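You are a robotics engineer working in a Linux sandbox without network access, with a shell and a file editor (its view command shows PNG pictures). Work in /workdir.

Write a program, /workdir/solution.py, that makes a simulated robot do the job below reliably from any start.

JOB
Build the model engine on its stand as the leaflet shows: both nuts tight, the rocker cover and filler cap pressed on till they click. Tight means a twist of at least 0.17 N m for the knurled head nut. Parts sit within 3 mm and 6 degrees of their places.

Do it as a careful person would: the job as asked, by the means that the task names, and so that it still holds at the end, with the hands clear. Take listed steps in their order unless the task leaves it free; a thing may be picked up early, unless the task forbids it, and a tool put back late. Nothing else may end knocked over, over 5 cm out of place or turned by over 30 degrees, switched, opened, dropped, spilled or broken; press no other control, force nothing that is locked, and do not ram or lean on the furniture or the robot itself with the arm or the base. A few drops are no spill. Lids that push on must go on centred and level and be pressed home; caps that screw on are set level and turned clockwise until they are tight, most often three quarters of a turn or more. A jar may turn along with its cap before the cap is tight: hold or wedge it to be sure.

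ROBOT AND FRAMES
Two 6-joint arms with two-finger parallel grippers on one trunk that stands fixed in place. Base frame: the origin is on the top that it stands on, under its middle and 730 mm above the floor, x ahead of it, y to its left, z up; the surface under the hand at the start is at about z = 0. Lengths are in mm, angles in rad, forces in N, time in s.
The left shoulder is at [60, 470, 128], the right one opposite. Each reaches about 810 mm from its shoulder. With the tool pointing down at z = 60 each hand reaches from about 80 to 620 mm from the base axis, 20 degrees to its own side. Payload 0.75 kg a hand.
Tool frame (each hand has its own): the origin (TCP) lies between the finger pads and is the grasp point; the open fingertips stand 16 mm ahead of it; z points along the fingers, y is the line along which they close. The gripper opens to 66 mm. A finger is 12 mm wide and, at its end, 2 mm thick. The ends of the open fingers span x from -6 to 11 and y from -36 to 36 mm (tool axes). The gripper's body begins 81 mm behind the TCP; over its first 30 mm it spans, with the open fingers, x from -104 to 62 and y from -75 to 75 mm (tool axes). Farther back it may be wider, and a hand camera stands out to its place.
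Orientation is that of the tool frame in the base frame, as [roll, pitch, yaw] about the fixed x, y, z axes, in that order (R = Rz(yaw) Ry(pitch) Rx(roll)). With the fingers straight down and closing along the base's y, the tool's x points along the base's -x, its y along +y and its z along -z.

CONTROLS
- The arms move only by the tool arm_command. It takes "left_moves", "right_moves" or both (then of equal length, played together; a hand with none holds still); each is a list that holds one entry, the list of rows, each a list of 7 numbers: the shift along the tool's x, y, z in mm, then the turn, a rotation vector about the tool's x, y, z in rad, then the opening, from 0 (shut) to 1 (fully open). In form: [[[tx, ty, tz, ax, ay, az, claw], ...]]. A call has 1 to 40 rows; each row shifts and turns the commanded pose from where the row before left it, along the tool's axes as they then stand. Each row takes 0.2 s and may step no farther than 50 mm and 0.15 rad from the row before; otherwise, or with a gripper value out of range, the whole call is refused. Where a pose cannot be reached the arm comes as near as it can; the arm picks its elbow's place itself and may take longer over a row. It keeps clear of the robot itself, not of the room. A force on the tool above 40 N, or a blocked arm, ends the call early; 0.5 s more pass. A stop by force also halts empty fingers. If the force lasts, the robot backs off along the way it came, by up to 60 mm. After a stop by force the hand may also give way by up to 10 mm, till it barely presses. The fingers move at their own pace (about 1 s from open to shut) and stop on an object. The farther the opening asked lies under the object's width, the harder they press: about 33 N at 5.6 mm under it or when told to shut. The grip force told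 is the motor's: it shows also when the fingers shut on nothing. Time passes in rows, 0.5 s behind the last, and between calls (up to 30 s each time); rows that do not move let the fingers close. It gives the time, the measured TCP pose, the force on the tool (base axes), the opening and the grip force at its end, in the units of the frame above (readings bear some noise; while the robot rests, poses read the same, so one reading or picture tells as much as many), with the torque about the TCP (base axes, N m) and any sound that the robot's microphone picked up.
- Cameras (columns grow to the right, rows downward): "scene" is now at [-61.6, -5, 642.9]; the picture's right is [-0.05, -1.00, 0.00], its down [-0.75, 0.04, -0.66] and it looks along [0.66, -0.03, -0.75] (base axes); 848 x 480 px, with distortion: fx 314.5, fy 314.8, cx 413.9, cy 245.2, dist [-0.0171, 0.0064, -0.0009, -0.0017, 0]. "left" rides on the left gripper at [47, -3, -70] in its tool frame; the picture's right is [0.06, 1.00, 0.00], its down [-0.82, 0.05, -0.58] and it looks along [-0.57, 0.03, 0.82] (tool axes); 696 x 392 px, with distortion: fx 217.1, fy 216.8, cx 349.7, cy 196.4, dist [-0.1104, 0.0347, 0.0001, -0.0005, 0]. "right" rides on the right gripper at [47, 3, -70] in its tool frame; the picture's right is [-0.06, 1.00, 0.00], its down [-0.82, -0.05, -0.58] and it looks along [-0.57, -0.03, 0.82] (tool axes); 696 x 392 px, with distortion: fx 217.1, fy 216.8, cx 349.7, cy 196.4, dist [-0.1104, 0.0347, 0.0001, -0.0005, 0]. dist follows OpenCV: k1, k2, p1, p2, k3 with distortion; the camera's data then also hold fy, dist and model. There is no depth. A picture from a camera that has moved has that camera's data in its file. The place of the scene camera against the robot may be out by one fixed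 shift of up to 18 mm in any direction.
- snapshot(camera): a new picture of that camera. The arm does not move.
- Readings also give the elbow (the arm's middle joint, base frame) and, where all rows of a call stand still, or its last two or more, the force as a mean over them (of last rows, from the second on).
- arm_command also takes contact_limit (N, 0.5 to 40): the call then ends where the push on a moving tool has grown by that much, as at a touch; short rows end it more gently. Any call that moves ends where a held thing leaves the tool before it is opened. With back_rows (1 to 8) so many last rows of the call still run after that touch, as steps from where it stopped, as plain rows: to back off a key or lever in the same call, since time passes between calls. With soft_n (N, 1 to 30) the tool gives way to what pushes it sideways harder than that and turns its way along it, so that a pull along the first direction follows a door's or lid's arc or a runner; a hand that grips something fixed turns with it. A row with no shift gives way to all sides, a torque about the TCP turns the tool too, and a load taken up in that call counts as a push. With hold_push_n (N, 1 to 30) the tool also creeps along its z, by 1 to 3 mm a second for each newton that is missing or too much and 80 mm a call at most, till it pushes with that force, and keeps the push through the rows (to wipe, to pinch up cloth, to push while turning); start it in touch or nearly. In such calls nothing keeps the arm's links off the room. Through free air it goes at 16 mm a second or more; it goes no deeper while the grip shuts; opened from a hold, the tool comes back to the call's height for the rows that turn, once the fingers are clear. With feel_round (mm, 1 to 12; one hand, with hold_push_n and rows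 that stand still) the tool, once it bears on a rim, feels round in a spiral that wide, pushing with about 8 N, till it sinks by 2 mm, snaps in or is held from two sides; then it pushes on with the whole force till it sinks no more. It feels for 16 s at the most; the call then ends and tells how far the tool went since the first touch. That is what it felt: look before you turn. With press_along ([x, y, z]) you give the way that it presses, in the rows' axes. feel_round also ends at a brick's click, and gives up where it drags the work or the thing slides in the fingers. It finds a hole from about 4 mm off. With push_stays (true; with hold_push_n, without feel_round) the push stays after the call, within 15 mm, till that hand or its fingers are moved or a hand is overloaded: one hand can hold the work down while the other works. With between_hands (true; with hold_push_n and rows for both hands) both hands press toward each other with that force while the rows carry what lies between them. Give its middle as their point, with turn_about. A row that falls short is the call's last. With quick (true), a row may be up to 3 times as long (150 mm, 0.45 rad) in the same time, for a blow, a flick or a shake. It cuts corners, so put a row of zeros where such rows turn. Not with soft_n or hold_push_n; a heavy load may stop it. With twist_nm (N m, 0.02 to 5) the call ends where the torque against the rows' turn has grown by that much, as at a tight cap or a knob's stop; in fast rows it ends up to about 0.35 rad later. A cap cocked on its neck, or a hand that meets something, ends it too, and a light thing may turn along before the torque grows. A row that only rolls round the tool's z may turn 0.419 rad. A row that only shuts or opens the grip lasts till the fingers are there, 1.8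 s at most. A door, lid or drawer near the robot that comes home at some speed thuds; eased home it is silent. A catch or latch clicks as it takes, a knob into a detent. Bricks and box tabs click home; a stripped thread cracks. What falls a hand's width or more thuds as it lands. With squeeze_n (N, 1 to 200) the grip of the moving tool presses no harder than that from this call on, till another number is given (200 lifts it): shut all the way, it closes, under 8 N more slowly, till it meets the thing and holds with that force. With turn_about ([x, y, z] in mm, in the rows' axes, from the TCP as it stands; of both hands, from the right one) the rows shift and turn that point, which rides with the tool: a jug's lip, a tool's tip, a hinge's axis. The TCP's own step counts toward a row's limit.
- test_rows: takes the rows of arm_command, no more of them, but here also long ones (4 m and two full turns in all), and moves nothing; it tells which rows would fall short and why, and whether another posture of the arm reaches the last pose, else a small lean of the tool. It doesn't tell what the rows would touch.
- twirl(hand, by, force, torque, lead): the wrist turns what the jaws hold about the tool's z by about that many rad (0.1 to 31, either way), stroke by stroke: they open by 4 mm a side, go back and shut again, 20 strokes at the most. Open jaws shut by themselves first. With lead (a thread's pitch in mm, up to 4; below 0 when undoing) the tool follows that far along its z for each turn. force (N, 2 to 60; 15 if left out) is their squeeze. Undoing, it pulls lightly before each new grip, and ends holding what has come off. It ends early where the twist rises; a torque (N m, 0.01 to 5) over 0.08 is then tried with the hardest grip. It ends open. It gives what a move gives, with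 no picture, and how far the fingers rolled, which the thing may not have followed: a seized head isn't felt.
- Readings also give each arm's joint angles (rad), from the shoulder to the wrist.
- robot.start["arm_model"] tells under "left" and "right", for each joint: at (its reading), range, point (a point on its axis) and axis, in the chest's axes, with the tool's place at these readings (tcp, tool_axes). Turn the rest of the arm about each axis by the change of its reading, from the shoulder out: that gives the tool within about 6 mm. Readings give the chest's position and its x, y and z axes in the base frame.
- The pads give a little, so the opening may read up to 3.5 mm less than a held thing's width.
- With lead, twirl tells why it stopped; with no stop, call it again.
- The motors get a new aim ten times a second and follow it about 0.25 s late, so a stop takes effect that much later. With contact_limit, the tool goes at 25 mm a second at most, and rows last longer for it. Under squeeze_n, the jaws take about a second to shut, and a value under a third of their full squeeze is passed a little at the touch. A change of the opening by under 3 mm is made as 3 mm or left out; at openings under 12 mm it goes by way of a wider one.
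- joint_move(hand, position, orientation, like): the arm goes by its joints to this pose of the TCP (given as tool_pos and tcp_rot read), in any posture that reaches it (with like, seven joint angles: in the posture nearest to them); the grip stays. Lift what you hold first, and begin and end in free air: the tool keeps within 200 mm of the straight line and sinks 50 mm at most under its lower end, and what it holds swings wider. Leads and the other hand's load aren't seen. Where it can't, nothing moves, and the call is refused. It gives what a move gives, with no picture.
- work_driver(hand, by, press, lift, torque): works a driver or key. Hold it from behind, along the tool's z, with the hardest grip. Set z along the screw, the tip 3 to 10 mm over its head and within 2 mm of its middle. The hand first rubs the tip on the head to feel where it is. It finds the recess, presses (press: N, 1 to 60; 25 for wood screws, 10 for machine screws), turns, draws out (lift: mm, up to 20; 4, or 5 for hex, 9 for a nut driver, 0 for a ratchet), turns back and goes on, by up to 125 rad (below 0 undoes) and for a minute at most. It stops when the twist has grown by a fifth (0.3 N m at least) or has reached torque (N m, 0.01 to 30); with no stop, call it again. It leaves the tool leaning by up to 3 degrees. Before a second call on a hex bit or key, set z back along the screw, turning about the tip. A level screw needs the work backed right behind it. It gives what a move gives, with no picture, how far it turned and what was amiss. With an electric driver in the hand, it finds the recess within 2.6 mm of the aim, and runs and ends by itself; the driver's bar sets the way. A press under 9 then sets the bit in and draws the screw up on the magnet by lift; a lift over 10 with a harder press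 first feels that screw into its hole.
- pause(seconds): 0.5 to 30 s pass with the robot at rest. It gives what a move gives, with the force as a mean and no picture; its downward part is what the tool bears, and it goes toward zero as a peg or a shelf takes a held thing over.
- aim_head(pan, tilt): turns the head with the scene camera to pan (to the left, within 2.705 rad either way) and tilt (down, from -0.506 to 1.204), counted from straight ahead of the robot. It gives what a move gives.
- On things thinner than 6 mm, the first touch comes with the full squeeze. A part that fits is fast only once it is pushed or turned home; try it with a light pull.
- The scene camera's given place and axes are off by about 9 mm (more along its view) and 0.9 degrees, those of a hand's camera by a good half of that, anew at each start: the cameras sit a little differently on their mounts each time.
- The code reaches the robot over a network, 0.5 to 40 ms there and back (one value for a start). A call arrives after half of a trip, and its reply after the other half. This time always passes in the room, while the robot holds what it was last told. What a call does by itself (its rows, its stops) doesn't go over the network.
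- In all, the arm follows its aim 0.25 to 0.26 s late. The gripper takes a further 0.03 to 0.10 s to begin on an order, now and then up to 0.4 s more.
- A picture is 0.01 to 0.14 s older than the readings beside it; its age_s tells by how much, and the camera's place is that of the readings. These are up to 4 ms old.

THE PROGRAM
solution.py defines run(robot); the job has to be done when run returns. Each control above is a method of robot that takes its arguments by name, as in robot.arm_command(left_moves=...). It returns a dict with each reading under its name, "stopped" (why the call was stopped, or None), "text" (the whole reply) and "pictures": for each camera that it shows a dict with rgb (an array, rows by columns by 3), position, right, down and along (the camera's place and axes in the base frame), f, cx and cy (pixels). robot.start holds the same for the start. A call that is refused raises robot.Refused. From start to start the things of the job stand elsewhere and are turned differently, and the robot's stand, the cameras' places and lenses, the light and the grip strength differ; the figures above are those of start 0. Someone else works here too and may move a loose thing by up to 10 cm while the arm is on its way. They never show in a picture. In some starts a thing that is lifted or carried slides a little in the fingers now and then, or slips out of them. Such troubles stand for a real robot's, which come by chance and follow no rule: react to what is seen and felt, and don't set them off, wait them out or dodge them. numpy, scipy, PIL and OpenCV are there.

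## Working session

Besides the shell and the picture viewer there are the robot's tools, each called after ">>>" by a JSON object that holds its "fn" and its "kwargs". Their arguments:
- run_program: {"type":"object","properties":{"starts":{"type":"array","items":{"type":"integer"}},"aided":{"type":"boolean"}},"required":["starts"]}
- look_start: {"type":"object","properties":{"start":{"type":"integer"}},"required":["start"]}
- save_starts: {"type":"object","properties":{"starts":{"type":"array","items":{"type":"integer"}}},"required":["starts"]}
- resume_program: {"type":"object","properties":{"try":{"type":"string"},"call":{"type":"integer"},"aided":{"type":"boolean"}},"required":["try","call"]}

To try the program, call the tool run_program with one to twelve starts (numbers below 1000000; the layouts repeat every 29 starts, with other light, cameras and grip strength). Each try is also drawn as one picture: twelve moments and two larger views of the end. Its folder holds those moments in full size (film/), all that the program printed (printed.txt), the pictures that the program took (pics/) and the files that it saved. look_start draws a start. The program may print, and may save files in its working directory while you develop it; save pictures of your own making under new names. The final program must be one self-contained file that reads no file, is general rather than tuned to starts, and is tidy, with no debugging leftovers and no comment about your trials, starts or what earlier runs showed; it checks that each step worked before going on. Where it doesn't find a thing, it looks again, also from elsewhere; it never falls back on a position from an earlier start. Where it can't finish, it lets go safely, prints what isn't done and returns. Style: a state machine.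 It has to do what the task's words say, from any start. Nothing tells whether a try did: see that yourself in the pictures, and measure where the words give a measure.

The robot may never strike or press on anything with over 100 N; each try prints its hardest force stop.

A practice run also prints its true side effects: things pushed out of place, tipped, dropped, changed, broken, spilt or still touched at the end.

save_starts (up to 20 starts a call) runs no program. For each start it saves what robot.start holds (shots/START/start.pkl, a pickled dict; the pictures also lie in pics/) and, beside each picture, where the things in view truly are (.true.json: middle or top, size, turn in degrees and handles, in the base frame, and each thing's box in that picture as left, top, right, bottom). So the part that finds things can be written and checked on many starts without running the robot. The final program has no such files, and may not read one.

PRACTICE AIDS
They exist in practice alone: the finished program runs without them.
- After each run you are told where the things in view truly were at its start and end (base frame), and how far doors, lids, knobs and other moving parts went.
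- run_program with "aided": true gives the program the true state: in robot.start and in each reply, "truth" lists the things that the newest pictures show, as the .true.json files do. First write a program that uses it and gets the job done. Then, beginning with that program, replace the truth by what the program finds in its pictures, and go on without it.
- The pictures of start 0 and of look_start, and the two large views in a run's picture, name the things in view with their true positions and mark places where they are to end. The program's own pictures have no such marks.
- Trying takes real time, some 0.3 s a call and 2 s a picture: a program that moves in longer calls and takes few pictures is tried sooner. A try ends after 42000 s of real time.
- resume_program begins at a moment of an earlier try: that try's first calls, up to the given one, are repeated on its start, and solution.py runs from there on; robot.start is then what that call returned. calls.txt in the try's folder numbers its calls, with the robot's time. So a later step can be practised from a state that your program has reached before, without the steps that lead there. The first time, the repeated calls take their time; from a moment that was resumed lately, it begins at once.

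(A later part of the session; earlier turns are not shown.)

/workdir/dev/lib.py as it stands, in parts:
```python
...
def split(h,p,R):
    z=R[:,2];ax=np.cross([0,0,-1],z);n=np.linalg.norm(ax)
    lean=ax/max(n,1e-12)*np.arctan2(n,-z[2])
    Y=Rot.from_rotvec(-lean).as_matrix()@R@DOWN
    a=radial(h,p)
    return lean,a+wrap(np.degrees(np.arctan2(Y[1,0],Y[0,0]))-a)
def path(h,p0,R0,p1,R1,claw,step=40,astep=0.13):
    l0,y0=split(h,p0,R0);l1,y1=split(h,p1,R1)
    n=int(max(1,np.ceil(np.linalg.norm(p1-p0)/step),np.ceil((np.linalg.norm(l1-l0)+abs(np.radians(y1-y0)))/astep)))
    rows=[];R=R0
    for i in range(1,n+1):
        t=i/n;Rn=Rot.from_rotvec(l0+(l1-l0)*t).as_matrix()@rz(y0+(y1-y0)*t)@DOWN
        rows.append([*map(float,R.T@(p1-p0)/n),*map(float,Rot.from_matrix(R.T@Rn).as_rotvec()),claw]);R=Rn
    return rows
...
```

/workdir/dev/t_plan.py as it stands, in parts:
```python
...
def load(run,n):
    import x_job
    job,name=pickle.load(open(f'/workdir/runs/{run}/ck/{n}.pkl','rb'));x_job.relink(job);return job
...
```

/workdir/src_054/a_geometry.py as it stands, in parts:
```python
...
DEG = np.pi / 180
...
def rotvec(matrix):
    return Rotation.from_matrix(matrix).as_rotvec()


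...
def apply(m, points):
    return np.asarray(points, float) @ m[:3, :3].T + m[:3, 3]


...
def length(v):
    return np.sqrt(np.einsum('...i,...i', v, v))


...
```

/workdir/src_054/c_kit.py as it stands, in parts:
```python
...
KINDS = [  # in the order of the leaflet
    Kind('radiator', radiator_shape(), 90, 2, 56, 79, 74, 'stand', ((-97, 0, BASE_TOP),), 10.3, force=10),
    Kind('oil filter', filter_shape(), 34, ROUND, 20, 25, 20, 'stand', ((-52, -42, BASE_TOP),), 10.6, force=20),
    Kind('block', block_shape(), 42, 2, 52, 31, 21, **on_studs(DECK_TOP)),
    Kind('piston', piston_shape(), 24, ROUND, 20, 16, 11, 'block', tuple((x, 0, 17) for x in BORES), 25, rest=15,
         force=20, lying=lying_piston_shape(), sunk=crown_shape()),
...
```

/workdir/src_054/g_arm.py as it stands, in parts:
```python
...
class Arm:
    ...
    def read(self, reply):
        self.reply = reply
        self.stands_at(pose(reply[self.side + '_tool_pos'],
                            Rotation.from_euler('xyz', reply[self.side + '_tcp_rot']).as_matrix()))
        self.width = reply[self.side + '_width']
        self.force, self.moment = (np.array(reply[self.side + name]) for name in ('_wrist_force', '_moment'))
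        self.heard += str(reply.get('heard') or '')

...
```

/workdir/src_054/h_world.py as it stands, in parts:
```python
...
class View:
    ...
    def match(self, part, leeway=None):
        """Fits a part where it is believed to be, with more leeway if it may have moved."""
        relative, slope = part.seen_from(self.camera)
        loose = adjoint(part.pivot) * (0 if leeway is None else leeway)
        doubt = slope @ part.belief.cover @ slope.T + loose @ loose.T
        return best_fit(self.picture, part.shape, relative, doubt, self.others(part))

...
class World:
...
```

```bash
cd /workdir && cat dev/x_fall.py dev/fell.py dev/stub.sh
```

```text
# landing experiment: drop large parts during the carry, then photograph them (aided)
from x_job import *
import x_job
def drop(h,rng):
    arm=h.arm;w=h.world;u=rng.uniform(0.3,2.2 if h.kind.spans_studs else 1.3)
    pts=np.vstack([hand_points(round(arm.width)),apply(h.part.local,h.kind.shape.filling(10))])
    way=air_way(arm,Relief(w,h.part),h.over_seat(h.kind.depth+30),pts)
    if u<1: rows=arm.rows_to(arm.aims_for(way[:int(len(way)*u)+1]))
    else:
        arm.follow(way,1);side=rng.uniform(-55,55)*h.kind.spans_studs;u=1000+round(side)
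        rows=arm.rows_to(arm.aims_for(arm.straight_way(lifted(arm,pose(side*h.seat[:3,1])@h.over_seat(h.kind.depth+22)),25)))
    arm.opening=min(h.kind.width+8,66);rows[-1][6]=arm.claw;arm.play(rows+[[0.]*6+[arm.claw]]);arm.read(w.robot.pause(seconds=1.5));return u
def true_of(name):
    return next((t for t in REC[0].truth if tname(t['name'])==name),None)
def body(robot,obj):
    s=int(os.getcwd().split('start')[-1]);rng=np.random.default_rng(s)
    job=Job(robot);w=job.world;K={k.name:k for k in KINDS};step=lambda n:(K[n],K[n].seats[0])
    STOP[0]=lambda job,name:name=='choose';job.run(job.survey)
    names=['head','radiator','rocker cover']
    if s%3==0: names=['block']+names[1:]+['head']
    else:
        STOP[0]=lambda job,name:name=='finish';job.steps=[step('block')];job.run(job.choose)
    STOP[0]=None;shots=[]
    for n in names:
        try:
            job.steps=[step(n)];p=w.named(n);host=w.named(p.kind.host)
            if n=='rocker cover': keep=(host.parent,host.local.copy());host.put(w.stand,pose(GASKET_TOP*Z),spread(1,1))
            move=Planner(w,p,host.world@pose(p.kind.seats[0])).next_move()
            if not move.mounts: print('SKIP',n);continue
            h=Handling(w,move,p.kind.seats[0])
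            if n=='rocker cover':
                host.put(*keep,spread(1,1));h.host=w.stand;h.spot=pose(HEAD_TOP*Z)
            if not h.reach(): print('SKIP2',n);continue
            h.take();u=drop(h,rng);at=p.middle.copy();p.hand_to(GROUND);p.found=False;w.view(h.arm);t=true_of(n);h.rise(30);park(w);w.view(None);t=true_of(n) or t
            if not t: visit(w,at*(1,1,0)+20*Z,lowest=170);t=true_of(n)
            if not t: print('FELL',n,round(u,2),'unseen',file=sys.__stdout__);continue
            c=np.array(t['centre']);print('FELL',n,round(u,2),'stand-local',apply(inverse(w.stand.world),c).round(),t['foot_top_z'],'T',t['tilt'],file=sys.__stdout__)
            eyes=[]
            for i in range(4):
                v=visit(w,c,(w.board,None),lowest=130-i%2*25,unlike=eyes) if i else w.look(None,(w.board,None))
                if v:
                    if i: eyes.append(v.camera.world[:3,3])
                    checkpoint((job,'search'));shots.append((n,REC[0].n,t))
            park(w)
        except (Setback,Stopped) as e: print('ERR',n,e,file=sys.__stdout__);break
    pickle.dump(shots,open('fell.pkl','wb'))
# dataset of dropped parts (run 056)
import sys,json,glob,pickle,time
sys.path[:0]=['/workdir/dev','/workdir/src']
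import x_job,harness
from m_job import *
def pics(R):
    L=[l.split() for l in open(R+'/calls.txt')];snaps=[int(l[0]) for l in L if l[-1]=='snapshot']
    F=sorted((f for f in glob.glob(R+'/pics/[0-9]*.png') if '/000_' not in f),key=lambda f:int(f.split('/')[-1].split('_')[0]));return dict(zip(snaps[::-1],F[::-1]))
def cases(prefix='056'):
    for R in sorted(glob.glob(f'/workdir/runs/{prefix}_*')):
        S=pickle.load(open(R+'/fell.pkl','rb'))
        for name in dict.fromkeys(s[0] for s in S): yield R,name,[s[1] for s in S if s[0]==name],[s[2] for s in S if s[0]==name][0]
def data(R,n):
    f=pics(R)[n];d=json.load(open(f[:-3]+'json'));d['rgb']=cv2.imread(f)[...,::-1].copy();return d,f.split('_')[-1][:-4]
def view(R,n):
    job,_=pickle.load(open(f'{R}/ck/{n}.pkl','rb'));x_job.relink(job);w=job.world;d,cam=data(R,n)
    return View(w,w.scene if cam=='scene' else [a for a in w.arms if a.side==cam][0].camera,d),d
def crop(v,d,c,im=None,r=110,size=220):
    p=v.picture.project(apply(inverse(v.camera.world),np.array(c,float)));im=d['rgb'][...,::-1] if im is None else im
    return cv2.resize(cv2.getRectSubPix(np.ascontiguousarray(im),(2*r,2*r),tuple(map(float,p))),(size,size),interpolation=cv2.INTER_CUBIC)
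if __name__=='__main__':
    T=[]
    for R,name,ns,t in cases():
        if t['tilt']>8 and name in sys.argv[1:]:
            for n in ns[1:3]:
                v,d=view(R,n);im=crop(v,d,t['centre']);cv2.putText(im,f"{R[-3:]} {n} T{t['tilt']}",(2,12),0,.45,(0,255,255));T.append(im)
    T+=[T[0]*0]*(-len(T)%6);cv2.imwrite('/tmp/a.png',np.vstack([np.hstack(T[i:i+6]) for i in range(0,len(T),6)]))
#!/bin/bash
# stub.sh [RUN CALL] ; env STOP='expr using job,name'
{ echo "import sys; sys.path[:0]=['/workdir/dev']"; echo "import harness,x_job"
[ -n "$STOP" ] && echo "x_job.STOP[0]=lambda job,name: $STOP"
if [ -n "$1" ]; then echo "def run(robot): harness.main(robot,x_job.body,resume=('$1',$2))"; else echo "def run(robot): harness.main(robot,x_job.body)"; fi; } > /workdir/solution.py
```

```bash
cd /workdir && ls runs | wc -l && grep -l "" runs/0[3-5]*/printed.txt | wc -l && for f in runs/0[2-5]*/printed.txt; do grep -H "Setback" $f; done | sed 's/printed.txt://; s/runs\///' | grep -i "slip\|left the\|leaves\|held" | cut -c1-150 | tail -60
```

```text
202
143
029_start101/Setback: stopped in row 6 (right hand): the held thing left the tool; the commanded pose is now the measured one
043_start206/Setback: stopped in row 18 (right hand): the held thing left the tool; the commanded pose is now the measured one
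043_start210/Setback: stopped in row 6 (left hand): the held thing left the tool; the commanded pose is now the measured one
054_start417/Setback: stopped in row 8 (right hand): the held thing left the tool; the commanded pose is now the measured one
054_start420/Setback: stopped in row 6 (left hand): the held thing left the tool; the commanded pose is now the measured one
054_start420/Setback: stopped in row 6 (left hand): the held thing left the tool; the commanded pose is now the measured one
054_start420/Setback: stopped in row 4 (right hand): the held thing left the tool; the commanded pose is now the measured one
055_start434/Setback: stopped in row 6 (right hand): the held thing left the tool; the commanded pose is now the measured one
```

```bash
cd /workdir && grep -h FELL runs/056_*/printed.txt | sort | cut -c1-120; cat dev/x_job.py | head -80; cat dev/x_drop.py
```

```text
FELL block 0.83 stand-local [28. 99. 26.] [9.0, 61.0] T 90
FELL block 1016 stand-local [-3. -3. 65.] [53.0, 95.0] T 0
FELL block 1042 stand-local [-14. 110.  26.] [9.0, 61.0] T 90
FELL block 1045 stand-local [  7. 150.  21.] [9.0, 51.0] T 0
FELL head 0.53 stand-local [107.  76.  31.] [0.0, 80.0] T 20
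FELL head 0.83 stand-local [ 32. 129.  12.] [-8.0, 49.0] T 168
FELL head 0.83 stand-local [ 47. 126.  17.] [-8.0, 61.0] T 168
FELL head 0.92 stand-local [ -4. -61.  55.] [-1.0, 127.0] T 63
FELL head 0.98 stand-local [  7. 122.  14.] [-9.0, 54.0] T 170
FELL head 1004 stand-local [  1.   6. 105.] [95.0, 133.0] T 0
FELL head 1025 stand-local [  2. 153.   9.] [-23.0, 58.0] T 162
FELL head 1029 stand-local [-13. 115.  14.] [-9.0, 54.0] T 170
FELL head 957 stand-local [ 13. -59.  44.] [-1.0, 107.0] T 35
FELL head 973 stand-local [  1.   1. 140.] [130.0, 168.0] T 0
FELL head 974 stand-local [ 34. -72.  21.] [4.0, 56.0] T 175
FELL radiator 0.49 stand-local [  -5. -126.   29.] [9.0, 65.0] T 90
FELL radiator 0.58 stand-local [-202.  135.   27.] [8.0, 65.0] T 91
FELL radiator 0.7 stand-local [-112.   69.   17.] [9.0, 43.0] T 90
FELL radiator 0.82 stand-local [-102.  114.    7.] [9.0, 23.0] T 90
FELL radiator 0.86 stand-local [-107.   79.   17.] [9.0, 43.0] T 90
FELL radiator 0.87 stand-local [-180.    3.   16.] [8.0, 41.0] T 99
FELL radiator 0.87 stand-local [-99. -70.  42.] [8.0, 92.0] T 111
FELL radiator 0.93 stand-local [-78. -86.  37.] [8.0, 84.0] T 103
FELL radiator 1000 stand-local [-115.  133.   -3.] [0.0, 14.0] T 90
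FELL radiator 1000 stand-local [-134.  -11.   26.] [19.0, 52.0] T 102
FELL radiator 1000 stand-local [-94.   2.  61.] [25.0, 115.0] T 0
FELL radiator 1000 stand-local [-96.   4.  66.] [25.0, 125.0] T 13
FELL rocker cover 0.35 stand-local [-239.   82.   12.] [9.0, 33.0] T 0
FELL rocker cover 0.39 stand-local [  15. -314.   13.] [9.0, 33.0] T 0
FELL rocker cover 0.42 stand-local [ 196. -225.   12.] [9.0, 33.0] T 0
FELL rocker cover 0.43 stand-local [207. -42.  12.] [9.0, 33.0] T 0
FELL rocker cover 0.44 stand-local [217. -67.  12.] [9.0, 33.0] T 0
FELL rocker cover 0.5 stand-local [-17. -86.  21.] [9.0, 52.0] T 14
FELL rocker cover 0.56 stand-local [115. -16.  12.] [9.0, 33.0] T 0
FELL rocker cover 0.93 stand-local [88. 61. 19.] [9.0, 48.0] T 33
FELL rocker cover 1000 stand-local [  1.  -0. 118.] [116.0, 140.0] T 0
FELL rocker cover 1000 stand-local [-1. -1. 98.] [95.0, 119.0] T 0
FELL rocker cover 1000 stand-local [-12.  -1.  91.] [88.0, 112.0] T 180
from harness import *
from m_job import *
import harness,m_job
from mech import tname,tpose
def truth(p):
    r=REC[0];c=p.middle;ts=[t for t in r.truth if tname(t['name'])==p.name]
    me=f"me {apply(p.world,(-8*(p.name=='stand'),3.5*(p.name=='head'),p.kind.height/2))} z{p.world[2,3]:.1f} y{bearing(p.world[:3,0])/DEG:.1f} T{tilt_of(p.world)/DEG:.1f}"
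    if not ts: return me
    t=min(ts,key=lambda t:length(t['centre']-c));return me+f" | true {t['centre']} {t['foot_top_z']} y{t['yaw']} T{t['tilt']}"
_look=World.look
def look(s,arm,*focus):
    v=_look(s,arm,*focus);print(f'  [{REC[0].n}] look {arm.side[0] if arm else "s"}',fits(v));return v
World.look=look
_adopt=Scout.adopt
def adopt(s,v,b):
    p=_adopt(s,v,b);print(f'  ADOPT {p.name} {b.merit:.2f}',p.found,truth(p));return p
Scout.adopt=adopt
_insp=Scout.inspect
def inspect(s,place): print('  inspect',place.place);return _insp(s,place)
Scout.inspect=inspect
STOP=[None]
def wrapped(name):
    f=getattr(Job,name)
    def g(s):
        r=REC[0];h=s.handling
        if r.calls and r.calls[-1][1] in('snapshot','arm_command','pause','test_rows'): checkpoint((s,name))
        print(f'== [{r.n}] t={r.clock:.0f} real={time.time()-r.t0:.0f} {name.upper()}',s.steps[0][0].name if s.steps else '',truth(h.part) if h else '')
        if name=='pick': m=h.move;print(f'   move {h.part.name} {m.arm.side} cost {m.cost:.1f} mounts {m.mounts} lean {[round(180-tilt_of(e@m.grasp.tool)/DEG) for e in (m.start,m.goal)]} goal {m.goal[:3,3]} T{tilt_of(m.goal)/DEG:.0f}')
        if STOP[0] and STOP[0](s,name): print('STOPPED BY TEST');return None
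        return f(s)
    g.__name__=name;setattr(Job,name,g)
for n in 'survey calibrate search choose pick drag set_down insert push screw tighten check recover finish review'.split():
    if hasattr(Job,n): wrapped(n)
def relink(job):
    K={k.name:k for k in KINDS+[STAND,BOARD,LEAFLET]};w=job.world
    for p in w.parts+[w.stand,w.board,w.leaflet]: p.kind=K[p.name]
    for m in w.belief.members:
        if isinstance(getattr(m,'parent',None),Ground): m.parent=GROUND
    al=[(k,s) for k in KINDS for s in k.seats];job.steps=al[len(al)-len(job.steps):]
    if job.handling: job.handling.kind=job.handling.part.kind
    fresh=Job.__new__(Job)
    for k,v in getattr(Job,'DEV_DEFAULTS',{}).items(): job.__dict__.setdefault(k,v)
def body(robot,obj):
    job,name=obj or (Job(robot),'survey')
    if obj: relink(job)
    job.run(getattr(job,name))
    print('LEFT',[k.name for k,_ in job.steps],job.trouble,file=sys.__stdout__)
from x_job import *
import x_job
DONE=set();WHAT=['gasket']
_carry=Handling.carry
def carry(h):
    if h.kind.name in WHAT and h.kind.name not in DONE:
        DONE.add(h.kind.name);arm=h.arm;w=h.world
        rng=np.random.default_rng(int(os.getcwd().split('start')[-1])+len(DONE));u=rng.uniform(0.2,1.35)
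        pts=np.vstack([hand_points(round(arm.width)),apply(h.part.local,h.kind.shape.filling(10))])
        way=air_way(arm,Relief(w,h.part),h.over_seat(h.kind.depth+30),pts)
        if u<1: rows=arm.rows_to(arm.aims_for(way[:int(len(way)*u)+1]))
        else:
            arm.follow(way,1);rows=arm.rows_to(arm.aims_for(arm.straight_way(lifted(arm,pose(rng.uniform(-55,55)*h.seat[:3,1])@h.over_seat(h.kind.depth+22)),25)))
        arm.opening=h.kind.width+8;rows[-1][6]=arm.claw;arm.play(rows+[[0.]*6+[arm.claw]]);arm.jaws(0);w.view(None);print('DROPPED',round(u,2),truth(h.part));raise Stopped('injected drop')
    return _carry(h)
Handling.carry=carry
```

```bash
cd /workdir; for r in 043_start206 043_start210 054_start417 054_start420 055_start434; do echo "== $r"; cat runs/$r/printed.txt | cut -c1-200 | head -12; ls runs/$r | head; done; grep -l "left the tool" runs/*/log* 2>/dev/null | head -40
```

```text
== 043_start206
Setback: stopped in row 18 (right hand): the held thing left the tool; the commanded pose is now the measured one
Setback: no head was found
Setback: no head was found
Setback: no head was found
Setback: no head was found
Setback: no head was found
Given up (no head was found). Not done: head, nut, nut, rocker cover, filler cap, exhaust stack, air cleaner
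calls.txt
film
film.png
pics
printed.txt
solution.py
== 043_start210
Setback: the arm fell short
Setback: the arm fell short
Setback: stopped in row 6 (left hand): the held thing left the tool; the commanded pose is now the measured one
The engine is built.
calls.txt
film
film.png
pics
printed.txt
solution.py
== 054_start417
Setback: stopped in row 8 (right hand): the held thing left the tool; the commanded pose is now the measured one
The engine is built.
calls.txt
film
film.png
pics
printed.txt
solution.py
== 054_start420
Setback: stopped in row 6 (left hand): the held thing left the tool; the commanded pose is now the measured one
Setback: stopped in row 6 (left hand): the held thing left the tool; the commanded pose is now the measured one
Setback: stopped in row 4 (right hand): the held thing left the tool; the commanded pose is now the measured one
Setback: no head was found
Setback: no head was found
Setback: no head was found
Setback: no head was found
Setback: no head was found
Given up (no head was found). Not done: head, nut, nut, rocker cover, filler cap, exhaust stack, air cleaner
calls.txt
film
film.png
pics
printed.txt
solution.py
== 055_start434
Setback: stopped in row 6 (right hand): the held thing left the tool; the commanded pose is now the measured one
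The engine is built.
calls.txt
film
film.png
pics
printed.txt
solution.py
runs/017_start14/log.txt
runs/019_start14/log.txt
runs/019_start26/log.txt
runs/020_start23/log.txt
runs/020_start26/log.txt
runs/021_start26/log.txt
runs/023_start26/log.txt
runs/030_start113/log.txt
runs/033_start112/log.txt
runs/033_start113/log.txt
runs/036_start127/log.txt
runs/040_start119/log.txt
runs/040_start140/log.txt
runs/041_start127/log.txt
runs/041_start143/log.txt
runs/041_start149/log.txt
runs/042_start152/log.txt
runs/042_start165/log.txt
runs/046_start206/log.txt
runs/047_start206/log.txt
runs/048_start206/log.txt
runs/050_start231/log.txt
runs/050_start263/log.txt
runs/051_start301/log.txt
runs/051_start318/log.txt
runs/053_start323/log.txt
runs/053_start330/log.txt
```

```bash
cd /workdir && for f in $(grep -l "left the tool" runs/*/log.txt); do awk -v F=$(dirname $f | sed 's/runs\///') '/^== /{s=$5" "$6" "$7} /left the tool/{print F, s} END{}' $f; grep -h "^LEFT" $(dirname $f)/printed.txt | cut -c1-100; done
```

```text
017_start14 SET_DOWN radiator me
017_start14 SET_DOWN radiator me
LEFT ['radiator', 'oil filter', 'block', 'piston', 'piston', 'piston', 'piston', 'gasket', 'head', '
019_start14 PUSH piston me
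019_start14 PUSH piston me
019_start14 FINISH piston me
LEFT ['piston', 'piston', 'piston', 'piston', 'gasket', 'head', 'nut', 'nut', 'rocker cover', 'fille
019_start26 PUSH piston me
019_start26 PUSH piston me
019_start26 FINISH piston me
LEFT ['piston', 'piston', 'piston', 'piston', 'gasket', 'head', 'nut', 'nut', 'rocker cover', 'fille
020_start23 INSERT gasket me
020_start23 INSERT gasket me
LEFT ['gasket', 'head', 'nut', 'nut', 'rocker cover', 'filler cap', 'exhaust stack', 'air cleaner'] 
020_start26 SCREW nut me
020_start26 SCREW nut me
020_start26 TIGHTEN nut me
LEFT ['rocker cover', 'filler cap', 'exhaust stack', 'air cleaner'] the rocker cover would not go on
021_start26 SCREW nut me
LEFT ['nut', 'rocker cover', 'filler cap', 'exhaust stack', 'air cleaner'] the nut would not go onto
023_start26 SCREW nut me
LEFT [] the hand did not come free of the nut
030_start113 PICK radiator me
030_start113 PICK radiator me
LEFT ['radiator', 'oil filter', 'block', 'piston', 'piston', 'piston', 'piston', 'gasket', 'head', '
033_start112 INSERT gasket me
033_start112 INSERT gasket me
033_start112 RECOVER gasket me
LEFT [] the head would not go onto its seat
033_start113 PICK block me
033_start113 PICK block me
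033_start113 INSERT gasket me
033_start113 INSERT gasket me
LEFT ['gasket', 'head'] the gasket is out of reach
036_start127 INSERT gasket me
036_start127 INSERT gasket me
LEFT ['gasket', 'head', 'nut', 'nut', 'rocker cover', 'filler cap', 'exhaust stack', 'air cleaner'] 
040_start119 PICK gasket me
040_start119 PICK gasket me
LEFT [] stopped in row 6 (left hand): the held thing left the tool; the commanded pose is now the me
040_start140 SCREW nut me
LEFT [] 
041_start127 PICK block me
041_start127 PICK block me
041_start127 SCREW nut me
041_start127 INSERT air cleaner
041_start127 INSERT air cleaner
LEFT [] stopped in row 8 (right hand): the held thing left the tool; the commanded pose is now the m
041_start143 INSERT head me
041_start143 INSERT head me
LEFT ['head', 'nut', 'nut', 'rocker cover', 'filler cap', 'exhaust stack', 'air cleaner'] no head wa
041_start149 INSERT oil filter
041_start149 INSERT oil filter
041_start149 INSERT piston me
041_start149 INSERT piston me
LEFT [] stopped in row 7 (right hand): the held thing left the tool; the commanded pose is now the m
042_start152 PICK gasket me
042_start152 PICK gasket me
LEFT ['rocker cover', 'filler cap', 'exhaust stack', 'air cleaner'] the rocker cover would not go on
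042_start165 INSERT gasket me
042_start165 INSERT gasket me
LEFT ['head', 'nut', 'nut', 'rocker cover', 'filler cap', 'exhaust stack', 'air cleaner'] no head wa
046_start206 
046_start206 
047_start206 
047_start206 
048_start206 
050_start231 INSERT gasket me
050_start231 INSERT gasket me
LEFT [] stopped in row 6 (left hand): the held thing left the tool; the commanded pose is now the me
050_start263 SCREW nut me
LEFT [] 
051_start301 SCREW nut me
LEFT [] 
051_start318 PICK head me
051_start318 PICK head me
051_start318 INSERT head me
051_start318 INSERT head me
051_start318 INSERT head me
051_start318 INSERT head me
LEFT ['head', 'nut', 'nut', 'rocker cover', 'filler cap', 'exhaust stack', 'air cleaner'] no head wa
053_start323 PICK gasket me
053_start323 PICK gasket me
053_start323 PICK gasket me
053_start323 PICK gasket me
LEFT ['gasket', 'head', 'nut', 'nut', 'rocker cover', 'filler cap', 'exhaust stack', 'air cleaner'] 
053_start330 PICK gasket me
053_start330 PICK gasket me
053_start330 INSERT gasket me
053_start330 INSERT gasket me
053_start330 RECOVER gasket me
LEFT ['gasket', 'head', 'nut', 'nut', 'rocker cover', 'filler cap', 'exhaust stack', 'air cleaner'] 
```

```bash
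cd /workdir && ls -t dev | head -30; ls -t /tmp/*.py | head; cat dev/harness.py; grep -n "left the tool" -B14 runs/051_start318/log.txt | cut -c1-220 | head -70
```

```text
fell.py
__pycache__
x_fall.py
bumps.py
x_drop.py
x_flat.py
harness.py
t_held.py
t_lean.py
t_211.py
t_reach.py
poses.py
x_break.py
falls.py
drops.sh
calls.py
t_bias.py
t_drift.py
taus.py
sinks.py
t_insp.py
joints.py
brief.sh
x_wig.py
x_topple.py
t_lie2.py
t_lie.py
t_scale.py
t_board.py
drift.py
/tmp/s.py
/tmp/b.py
/tmp/e.py
/tmp/g.py
/tmp/c.py
/tmp/d.py
/tmp/t.py
/tmp/built.py
/tmp/a.py
/tmp/sol_right.py
import sys,pickle,time,os,traceback,glob
import numpy as np
sys.path.append('/workdir/src')
import h_world as hw
np.set_printoptions(suppress=True,linewidth=220,precision=1)
class Rec:
    def __init__(s,robot,n=0):
        s._r=robot;s.Refused=robot.Refused;s.n=n;s.calls=[];s.views=[];s.truth=robot.start.get('truth') or [];s.start={k:v for k,v in robot.start.items() if k!='truth'};s.clock=robot.start.get('clock',0);s.t0=time.time()
    def __getattr__(s,name):
        if name.startswith('_'): raise AttributeError(name)
        def f(**k):
            s.n+=1;t0=time.time()
            try: r=dict(getattr(s._r,name)(**k))
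            except s.Refused as e: print(f'  [{s.n}] REFUSED',name,e);raise
            t=r.pop('truth',None)
            if t and name=='snapshot': s.truth=t
            s.clock=r.get('clock',s.clock);s.calls.append((s.n,name,k,{a:b for a,b in r.items() if a!='pictures'},t,time.time()-t0))
            extra={a:b for a,b in r.items() if not a.startswith(('left','right','chest','head','clock','text','pictures','stopped','stops so','taken','every row'))}
            if r.get('stopped') or extra: print(f'  [{s.n}] {name}',r.get('stopped'),extra)
            return r
        return f
    def __reduce__(s): return (current,())
REC=[None]
def current(): return REC[0]
_vi=hw.View.__init__
def vi(self,world,camera,data):
    _vi(self,world,camera,data);r=REC[0]
    if r is not None:
        flush();r.last=(r.n,'scene' if camera is world.scene else [a.side for a in world.arms if a.camera is camera][0],self)
def flush():
    r=REC[0];l=r.__dict__.pop('last',None)
    if l: r.views.append((l[0],l[1],[(p.name,f.outline.pixels.astype('f4'),getattr(f,'hits',None),f.share,f.surprise,f.relative,getattr(f,'good',None)) for p,f in l[2].fits.items() if f.count>=14],l[2].camera.world))
hw.View.__init__=vi
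def fits(v): return ' '.join(f'{p.name[-6:]}:{f.count},{f.share:.2f},{f.surprise:.1f}'+('' if getattr(f,'good',1) else '!') for p,f in v.fits.items() if f.count>=14)
def checkpoint(obj): os.makedirs('ck',exist_ok=True);pickle.dump(obj,open(f'ck/{REC[0].n}.pkl','wb'))
def main(robot,body,resume=None):
    sys.stdout=open('log.txt','w',buffering=1);r=REC[0]=Rec(robot,resume[1] if resume else 0)
    try: body(r,pickle.load(open(f'/workdir/runs/{resume[0]}/ck/{resume[1]}.pkl','rb')) if resume else None)
    except Exception: traceback.print_exc(file=sys.stdout);print('CRASH',file=sys.__stdout__)
    flush();pickle.dump((r.calls,r.views),open('rec.pkl','wb'));print('END',r.n,r.clock,round(time.time()-r.t0),round(time.process_time()))
348-  [423] look l gasket:169,0.92,0.8 diator:37,0.81,1.4  cover:17,0.96,1.4
349-   thread -11.1 0.3 [-1.1 -0.1 -0. ]
350-== [424] t=504 real=1098 CHECK gasket me [273.4 -38.8  95.4] z94.7 y55.9 T0.1 | true [267.0, -42.0, 108.0] [106.0, 109.0] y-125.0 T0
351-  [426] look l stand:89,0.62,1.4 gasket:175,0.87,1.8 diator:66,0.90,0.5
352-   share 0.87
353-   seated True [ 0.1 -0.5  1.9  0.   0.1 -0.1]
354-   seated True [ 0.1 -0.5  1.9  0.   0.1 -0.1]
355-== [426] t=506 real=1100 CHOOSE head 
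356-== [426] t=506 real=1100 PICK head me [ 460.6 -255.8   22.5] z9.0 y-88.2 T0.2 | true [456.0, -260.0, 28.0] [9.0, 47.0] y-89.0 T0
357-   move head right cost 0.6 mounts True lean [0, 0] goal [274.3 -39.2  96.2] T0
358-  [429] look r head:238,0.80,0.5  cover:120,0.91,2.9
359-  [431] look r head:224,0.78,0.5  cover:120,0.89,1.8
360-  [433] look r head:185,0.79,0.8  cover:120,0.89,1.4
361-  [436] look r head:152,0.76,0.9  cover:113,0.85,1.1
362:  [437] arm_command stopped in row 6 (right hand): the held thing left the tool; the commanded pose is now the measured one {}
363:Setback: stopped in row 6 (right hand): the held thing left the tool; the commanded pose is now the measured one
364-== [437] t=522 real=1134 RECOVER head me [ 460.5 -255.8   57.9] z44.4 y-87.9 T0.5 | true [457.0, -260.0, 28.0] [9.0, 47.0] y-88.0 T0
365-== [442] t=527 real=1138 SEARCH head me [ 460.3 -256.1   55.9] z42.4 y-87.9 T0.5 | true [457.0, -260.0, 28.0] [9.0, 47.0] y-88.0 T0
366-  ADOPT head 0.79 True me [ 460.2 -255.8   22.5] z9.0 y-87.9 T0.0 | true [455.0, -260.0, 28.0] [9.0, 47.0] y-89.0 T0
367-== [445] t=532 real=1144 CHOOSE head me [ 460.2 -255.8   22.5] z9.0 y-87.9 T0.0 | true [455.0, -260.0, 28.0] [9.0, 47.0] y-89.0 T0
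368-== [445] t=532 real=1144 PICK head me [ 460.2 -255.8   22.5] z9.0 y-87.9 T0.0 | true [455.0, -260.0, 28.0] [9.0, 47.0] y-89.0 T0
369-   move head right cost 0.6 mounts True lean [0, 0] goal [273.8 -38.8  96.2] T0
370-  [447] look r head:245,0.82,0.8  cover:120,0.91,0.9
371-  [449] look r head:225,0.76,0.6  cover:120,0.87,0.4
372-  [451] look r head:186,0.80,0.8  cover:120,0.90,0.5
373-  [454] look r head:152,0.75,0.7  cover:113,0.87,0.9
374-  [456] look r head:152,0.69,0.6  cover:120,0.89,0.2
375-== [456] t=544 real=1172 INSERT head me [ 460.7 -257.2   56.8] z43.3 y-88.3 T0.5 | true [456.0, -261.0, 62.0] [43.0, 81.0] y-89.0 T0
376:  [457] arm_command stopped in row 9 (right hand): the held thing left the tool; the commanded pose is now the measured one {'heard': 'thud'}
377:Setback: stopped in row 9 (right hand): the held thing left the tool; the commanded pose is now the measured one
--
379-== [462] t=552 real=1182 SEARCH head me [ 419.3 -174.3  118.4] z105.0 y-43.7 T0.7 | true [456.0, -261.0, 62.0] [43.0, 81.0] y-89.0 T0
380-  ADOPT head 0.81 True me [ 436.7 -200.1   22.5] z9.0 y-58.5 T0.0 | true [432.0, -205.0, 28.0] [9.0, 47.0] y-59.0 T0
381-== [465] t=555 real=1186 CHOOSE head me [ 436.7 -200.1   22.5] z9.0 y-58.5 T0.0 | true [432.0, -205.0, 28.0] [9.0, 47.0] y-59.0 T0
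382-== [465] t=555 real=1186 PICK head me [ 436.7 -200.1   22.5] z9.0 y-58.5 T0.0 | true [432.0, -205.0, 28.0] [9.0, 47.0] y-59.0 T0
383-   move head right cost 0.6 mounts True lean [0, 0] goal [273.7 -38.5  96.2] T0
384-  [467] look r head:240,0.80,0.6  cover:119,0.90,1.2
385-  [469] look r head:220,0.78,0.5  cover:120,0.89,0.7
386-  [471] look r head:185,0.79,0.9  cover:108,0.90,0.4
387-  [474] look r head:153,0.72,0.8  cover:111,0.87,0.4
388-  [476] look r head:153,0.69,0.3  cover:108,0.89,0.3
389-== [476] t=566 real=1211 INSERT head me [ 437.  -200.3   56.9] z43.4 y-58.2 T0.7 | true [432.0, -204.0, 63.0] [43.0, 82.0] y-59.0 T0
390-  [478] look r head:152,0.64,0.8
391-  [479] look s stand:185,0.82,0.6 diator:92,0.75,0.4 block:37,0.94,0.7 gasket:118,0.50,0.2  cover:120,0.86,0.5
392-  [481] look r head:152,0.65,0.7
393:  [482] arm_command stopped in row 5 (right hand): the held thing left the tool; the commanded pose is now the measured one {}
394:Setback: stopped in row 5 (right hand): the held thing left the tool; the commanded pose is now the measured one
```

```bash
cd /workdir && cat dev/falls.py | head -30; cat /tmp/s.py | head -40; ls -d runs/*/rec.pkl | wc -l; df -h /workdir | tail -1
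```

```text
# cases of dropped parts: falls(run) -> list of dict(kind, ck, truth, snaps sorted by nearness); CLI: falls.py RUN:kind[:i] ... -> pics/a.png
from t_plan import *
from runs import *
import re
from functools import cache
@cache
def falls(run):
    R=Run(run);L=open(R.d+'/log.txt').read().split('\n');out=[]
    for i,l in enumerate(L):
        if not l.startswith('DROP'): continue
        kind=re.match(r'DROP (.*) row',l)[1];st=[(int(m[1]),m[2]) for m in (re.match(r'== \[(\d+)\] t=\d+ real=\d+ (\w+) '+kind,x) for x in L[i:next((j for j in range(i+1,len(L)) if L[j].startswith(('DROP','SKIP')) or ' CHECK ' in L[j]),len(L))]) if m]
        ck=next((n for n,s in st if s=='SEARCH'),None)
        if ck is None: continue
        end=next((int(m[1])+6 for m in (re.match(r'== \[(\d+)\] t=\d+ real=\d+ PICK',x) for x in L[i:]) if m),99999)
        before=[t['centre'] for c in R.calls if c[0]<ck for t in c[4] or [] if tname(t['name'])==kind and t['centre'][2]<90];snaps=[]
        for c in R.calls:
            if ck<c[0]<=end and c[1]=='snapshot':
                for t in c[4] or []:
                    if tname(t['name'])==kind and (kind not in('piston','nut') or length(np.array(before)-t['centre']).min()>4):
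                        d=json.load(open(R.files[c[0]][:-3]+'json'));p=apply(inverse(camera_pose(d)),np.array(t['centre'],float));u=p[:2]/p[2]*d['f']+(d['cx'],d['cy'])
                        snaps.append((length(p)*(1+abs(u[0]-348)/500+abs(u[1]-130)/200),c[0],u,d['f']/p[2],t,c[2]['camera']))
        if snaps: out.append(dict(R=R,run=os.path.basename(R.d),kind=kind,ck=ck,snaps=sorted(snaps,key=lambda s:s[0])))
    return out
def case(a):
    r,k,*i=a.split(':');return [c for c in falls(r if '_' in r else '042_start'+r) if k in c['kind']][int(i[0]) if i else 0]
if __name__=='__main__':
    ims=[]
    for a in sys.argv[1:]:
        try: c=case(a)
        except IndexError: print('no',a);continue
import sys;sys.path[:0]=['/workdir/dev','/workdir/src']
import pickle,glob,numpy as np
from m_job import *
np.set_printoptions(suppress=True,precision=1,linewidth=200)
K={k.name:k for k in KINDS}
class Fake: start=pickle.load(open('/workdir/shots/5000/start.pkl','rb'))
World.check_mount=lambda *a:0;w=World(Fake());A={a.side:a for a in w.arms}
for d in sorted(glob.glob('runs/04[012]_*')+glob.glob('runs/05[01]_*')):
    try: calls,views=pickle.load(open(d+'/rec.pkl','rb'))
    except Exception as e: continue
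    C={c[0]:c for c in calls};last={}
    for n,cam,fits,cw in views:
        if cam=='scene' or n not in C: continue
        wd=next(C[m][3][cam+'_width'] for m in range(n,0,-1) if m in C and cam+'_width' in C[m][3])
        held=None
        for name,px,hits,share,sur,rel,good in fits:
            if name in K and abs(wd-K[name].width)<3.5 and share>.35:
                T=A[cam].mount@rel;p=apply(T,K[name].pinch*Z)
                if length(p-(2,0,8))<28 and (held is None or length(p)<length(held[2])): held=(name,T,p,n,(cw@rel)[2,3])
        o=last.get(cam);last[cam]=held
        if held and o and o[0]==held[0] and n-o[3]<6 and length(held[2]-o[2])>2.5:
            zs=[C[m][3][cam+'_wrist_force'][2] for m in range(o[3],n) if cam+'_wrist_force' in C[m][3]]
            print(d[5:],n,cam[0],held[0][-7:],held[2]-o[2],rotvec(held[1][:3,:3]@o[1][:3,:3].T)/DEG,'z %.0f>%.0f'%(o[4],held[4]),'F%.0f'%max(zs,default=0))
150
/dev/vda        252G   28G   54G  34% /
```

```bash
cd /workdir && cat > dev/slides.py <<'E'
import sys;sys.path[:0]=['/workdir/dev','/workdir/src']
import pickle,glob,re,numpy as np
from m_job import *
np.set_printoptions(suppress=True,precision=1,linewidth=200)
K={k.name:k for k in KINDS}
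class Fake: start=pickle.load(open('/workdir/shots/5000/start.pkl','rb'))
World.check_mount=lambda *a:0;w=World(Fake());A={a.side:a for a in w.arms}
for d in sorted(sum((glob.glob(f'runs/{p}_*') for p in sys.argv[1:]),[])):
    try: calls,views=pickle.load(open(d+'/rec.pkl','rb'))
    except Exception as e: continue
    C={c[0]:c for c in calls};V={v[0]:v for v in views};out=[];carries=0
    name=None;free=False;last=None
    for l in open(d+'/log.txt'):
        if m:=re.match(r'   move (.*) (left|right) cost',l): name,cam=m[1],m[2]
        elif l.startswith('      take'): free,last=name in K,None;carries+=1
        elif l.startswith(('      sink','Setback')): free=False
        elif free and 'left the tool' in l: out.append(f"DROP {name} {l.split()[0]}")
        elif free and (m:=re.match(r'  \[(\d+)\] look [lr]',l)) and int(m[1]) in V:
            for nm,px,hits,share,sur,rel,good in V[int(m[1])][2][:1]:
                if nm==name and share>.35:
                    T=A[cam].mount@rel;p=apply(T,K[name].pinch*Z)
                    if last is not None and (length(p-last[0])>2 or length(rotvec(T[:3,:3]@last[1].T))>5*DEG): out.append(f"{name[-7:]} {m[1]} {p-last[0]} r{rotvec(T[:3,:3]@last[1].T)[1]/DEG:.0f}")
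                    last=p,T[:3,:3]
    F=max(c[3].get(s+'_finger_force',0) for c in calls for s in('left','right'))
    print(d[5:],f'n{carries} F{F:.0f}',' | '.join(out))
E
python3 dev/slides.py '03[0-9]' '04[0-5]' '05[01]' 2>&1 | cut -c1-330 | awk 'NF>3{print;next}{n++; split($2,a,"n"); c+=a[2]; f=f" "$3}END{print n" clean starts, carries",c,f}'
```

```text
78 clean starts, carries 0  F34 F34 F34 F34 F34 F34 F34 F34 F34 F33 F34 F34 F34 F34 F34 F34 F34 F34 F34 F34 F34 F34 F34 F34 F34 F34 F34 F34 F34 F34 F34 F34 F34 F34 F34 F34 F34 F34 F30 F33 F33 F34 F34 F29 F34 F34 F34 F34 F34 F33 F34 F30 F34 F34 F32 F34 F32 F34 F30 F34 F34 F34 F34 F34 F34 F34 F34 F34 F34 F34 F34 F32 F32 F34 F29 F34 F34 F34
```

```bash
cd /workdir && sed -n 356,364p runs/051_start318/log.txt | cut -c1-100; grep -c " take" runs/05[013]*/log.txt | head -5; python3 - <<'E'
s=open('dev/slides.py').read()
s=s.replace("""name,cam=m[1],m[2]
        elif l.startswith('      take'): free,last=name in K,None;carries+=1""","""name,cam=m[1],m[2];free,last=name in K,None;carries+=1""")
s=s.replace("if nm==name and share>.35:","""wd=next(C[k][3][cam+'_width'] for k in range(int(m[1]),0,-1) if k in C and cam+'_width' in C[k][3])
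                if nm==name and share>.35 and abs(wd-K[name].width)<4.5:""")
open('dev/slides.py','w').write(s)
E
python3 dev/slides.py '03[0-9]' '04[0-5]' '05[01]' 2>&1 | cut -c1-330 | awk 'NF>3{print;next}{n++; split($2,a,"n"); c+=a[2]}END{print n" clean starts, carries",c}'
```

```text
== [426] t=506 real=1100 PICK head me [ 460.6 -255.8   22.5] z9.0 y-88.2 T0.2 | true [456.0, -260.0,
   move head right cost 0.6 mounts True lean [0, 0] goal [274.3 -39.2  96.2] T0
  [429] look r head:238,0.80,0.5  cover:120,0.91,2.9
  [431] look r head:224,0.78,0.5  cover:120,0.89,1.8
  [433] look r head:185,0.79,0.8  cover:120,0.89,1.4
  [436] look r head:152,0.76,0.9  cover:113,0.85,1.1
  [437] arm_command stopped in row 6 (right hand): the held thing left the tool; the commanded pose 
Setback: stopped in row 6 (right hand): the held thing left the tool; the commanded pose is now the 
== [437] t=522 real=1134 RECOVER head me [ 460.5 -255.8   57.9] z44.4 y-87.9 T0.5 | true [457.0, -26
runs/050_start202/log.txt:0
runs/050_start206/log.txt:0
runs/050_start210/log.txt:0
runs/050_start211/log.txt:0
runs/050_start231/log.txt:0
030_start100 n15 F34 cleaner 1783 [ 0.6 -0.5 -3.2] r-1
030_start113 n21 F34 DROP head [131]
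032_start107 n19 F34 head 547 [ 0.7 -0.   3.5] r0 | t stack 952 [-5.2 -2.8  3.4] r-9
032_start112 n17 F34 t stack 103 [-0.7 -0.3  2. ] r-0 | piston 175 [ 1.1 -1.4 -1.2] r1 | piston 520 [ 0.4  5.7 -0.3] r1 | piston 522 [ 0.9 -5.3 -1. ] r2
033_start113 n3 F34 DROP block [40]
035_start147 n21 F34 adiator 213 [-0.1 -0.2  5.5] r-0 | nut 1002 [-1.8 -0.1  3.5] r-1 | nut 1031 [ 0.9 -0.1 -2.1] r-1 | ler cap 1199 [-0.  -0.4  0.6] r-1
036_start127 n10 F34 DROP gasket [556]
037_start122 n18 F34 piston 436 [-0.6  0.7  5.7] r12
038_start117 n18 F34 piston 481 [-1.2  0.4  2.5] r1
038_start122 n19 F34 piston 592 [-0.6  4.3  2.5] r1
039_start121 n15 F34 adiator 232 [1.5 0.1 2.9] r-4 | nut 738 [1.  0.  2.7] r4
039_start144 n17 F34 piston 344 [-2.5  0.6  8. ] r13
040_start119 n17 F34 block 169 [-1.3 -0.   4.5] r0 | DROP gasket [416] | head 511 [ 0.  -0.1  4.5] r0
040_start124 n19 F34 ler cap 887 [ 0.3 -0.3 -0.6] r-2
040_start128 n19 F34 head 611 [-0.   0.2  3. ] r1
041_start121 n16 F34 r cover 897 [0.1 0.  2.3] r1
041_start124 n18 F34 adiator 100 [ 0.3 -0.3  3.9] r1 | r cover 888 [-1.1 -0.1  3.4] r-0
041_start125 n18 F34 adiator 75 [-0.1 -0.3  6.4] r1 | block 134 [-0.5  0.   2.2] r0
041_start127 n21 F34 DROP block [157] | head 525 [-0.1 -0.1  3.7] r0 | DROP air cleaner [990]
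041_start131 n16 F34  filter 97 [-0.9  0.3  2.2] r0
041_start143 n10 F34 DROP head [761]
041_start146 n17 F30 piston 398 [-1.9  0.6  3.4] r-1 | piston 400 [ 1.1 -0.7 -2.6] r-1 | piston 503 [-1.7  1.   3.6] r2 | piston 505 [ 0.9 -0.9 -2. ] r-0
041_start149 n18 F33 DROP oil filter [107] | DROP piston [225] | head 480 [-0.1 -0.1  2.6] r0
042_start148 n32 F34 piston 521 [ 2.6 -0.4 -1. ] r13 | ler cap 1440 [ 0.1 -1.6 -3.3] r-10 | ler cap 1470 [-0.  -0.3  0.8] r-5
042_start152 n31 F29  filter 279 [ 1.4 -0.1 -1.7] r1 | DROP gasket [790]
042_start153 n7 F34  filter 332 [ 0.8 -0.  -2.4] r-2
042_start158 n30 F34 nut 1954 [ 0.9  0.1 -1.9] r11
042_start159 n34 F34 piston 506 [ 0.5 -0.   2.9] r1 | piston 616 [ 0.2 -5.  -3. ] r-6
042_start160 n31 F34 t stack 1263 [-0.8 -1.1  1.7] r-1 | t stack 1265 [-0.8  0.3  2. ] r-0
042_start163 n22 F34 piston 526 [ 2.   1.3 -0.5] r11
042_start165 n20 F33 adiator 98 [-3.4 11.7  7.8] r-1 | piston 837 [0.9 6.  0.9] r7 | piston 839 [ 0.5 -6.7 -3.8] r-6
042_start167 n32 F34 piston 822 [ 0.7 -0.2 -2.2] r-2 | t stack 1456 [-0.7 -0.4  2.2] r-0
042_start168 n35 F30 piston 860 [-0.7  0.1  1.9] r-1 | piston 918 [-0.5 -0.   2. ] r-1
050_start210 n17 F32 adiator 85 [1.3 0.  3.7] r-2
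050_start231 n17 F30 adiator 72 [ -1.6 -14.4   3.9] r-0 | piston 871 [-0.9 -7.6  2.3] r3 | piston 873 [ 0.9  3.8 -0. ] r4 | DROP gasket [931] | gasket 952 [ 0.7 -0.1  3.4] r0 | r cover 1233 [ 0.2 -0.1  3.7] r1
050_start235 n16 F34 adiator 108 [-5.4  1.4  8.6] r0 | adiator 110 [ 0.8 -4.2 -1.4] r0 | adiator 112 [-0.2 -4.   0.6] r-0
050_start260 n16 F34 adiator 78 [ 2.3 -1.1 -5.5] r1
050_start263 n20 F34 head 672 [-0.1 -0.1  3.3] r1 | nut 1022 [ 0.9 -0.  -2.5] r1
051_start301 n18 F34 r cover 890 [-0.2 -0.   3.1] r1
051_start310 n18 F34 adiator 96 [ 7.3  0.1 11.9] r2 | block 429 [-1.3 -0.1  4.9] r0 | t stack 1138 [-1.3  0.3  3.8] r-1
051_start311 n17 F34  filter 154 [-1.6 -0.3  5.8] r-0
051_start318 n12 F32 adiator 74 [ 2.1 -0.   3.4] r-0 | piston 320 [-2.5 -3.   5.3] r5 | DROP head [437] | DROP head [457] | DROP head [482]
051_start326 n17 F34  filter 209 [-2.2  0.3  2.3] r0
051_start350 n20 F34 nut 957 [-1.5 -0.8  6. ] r-16
34 clean starts, carries 543
```

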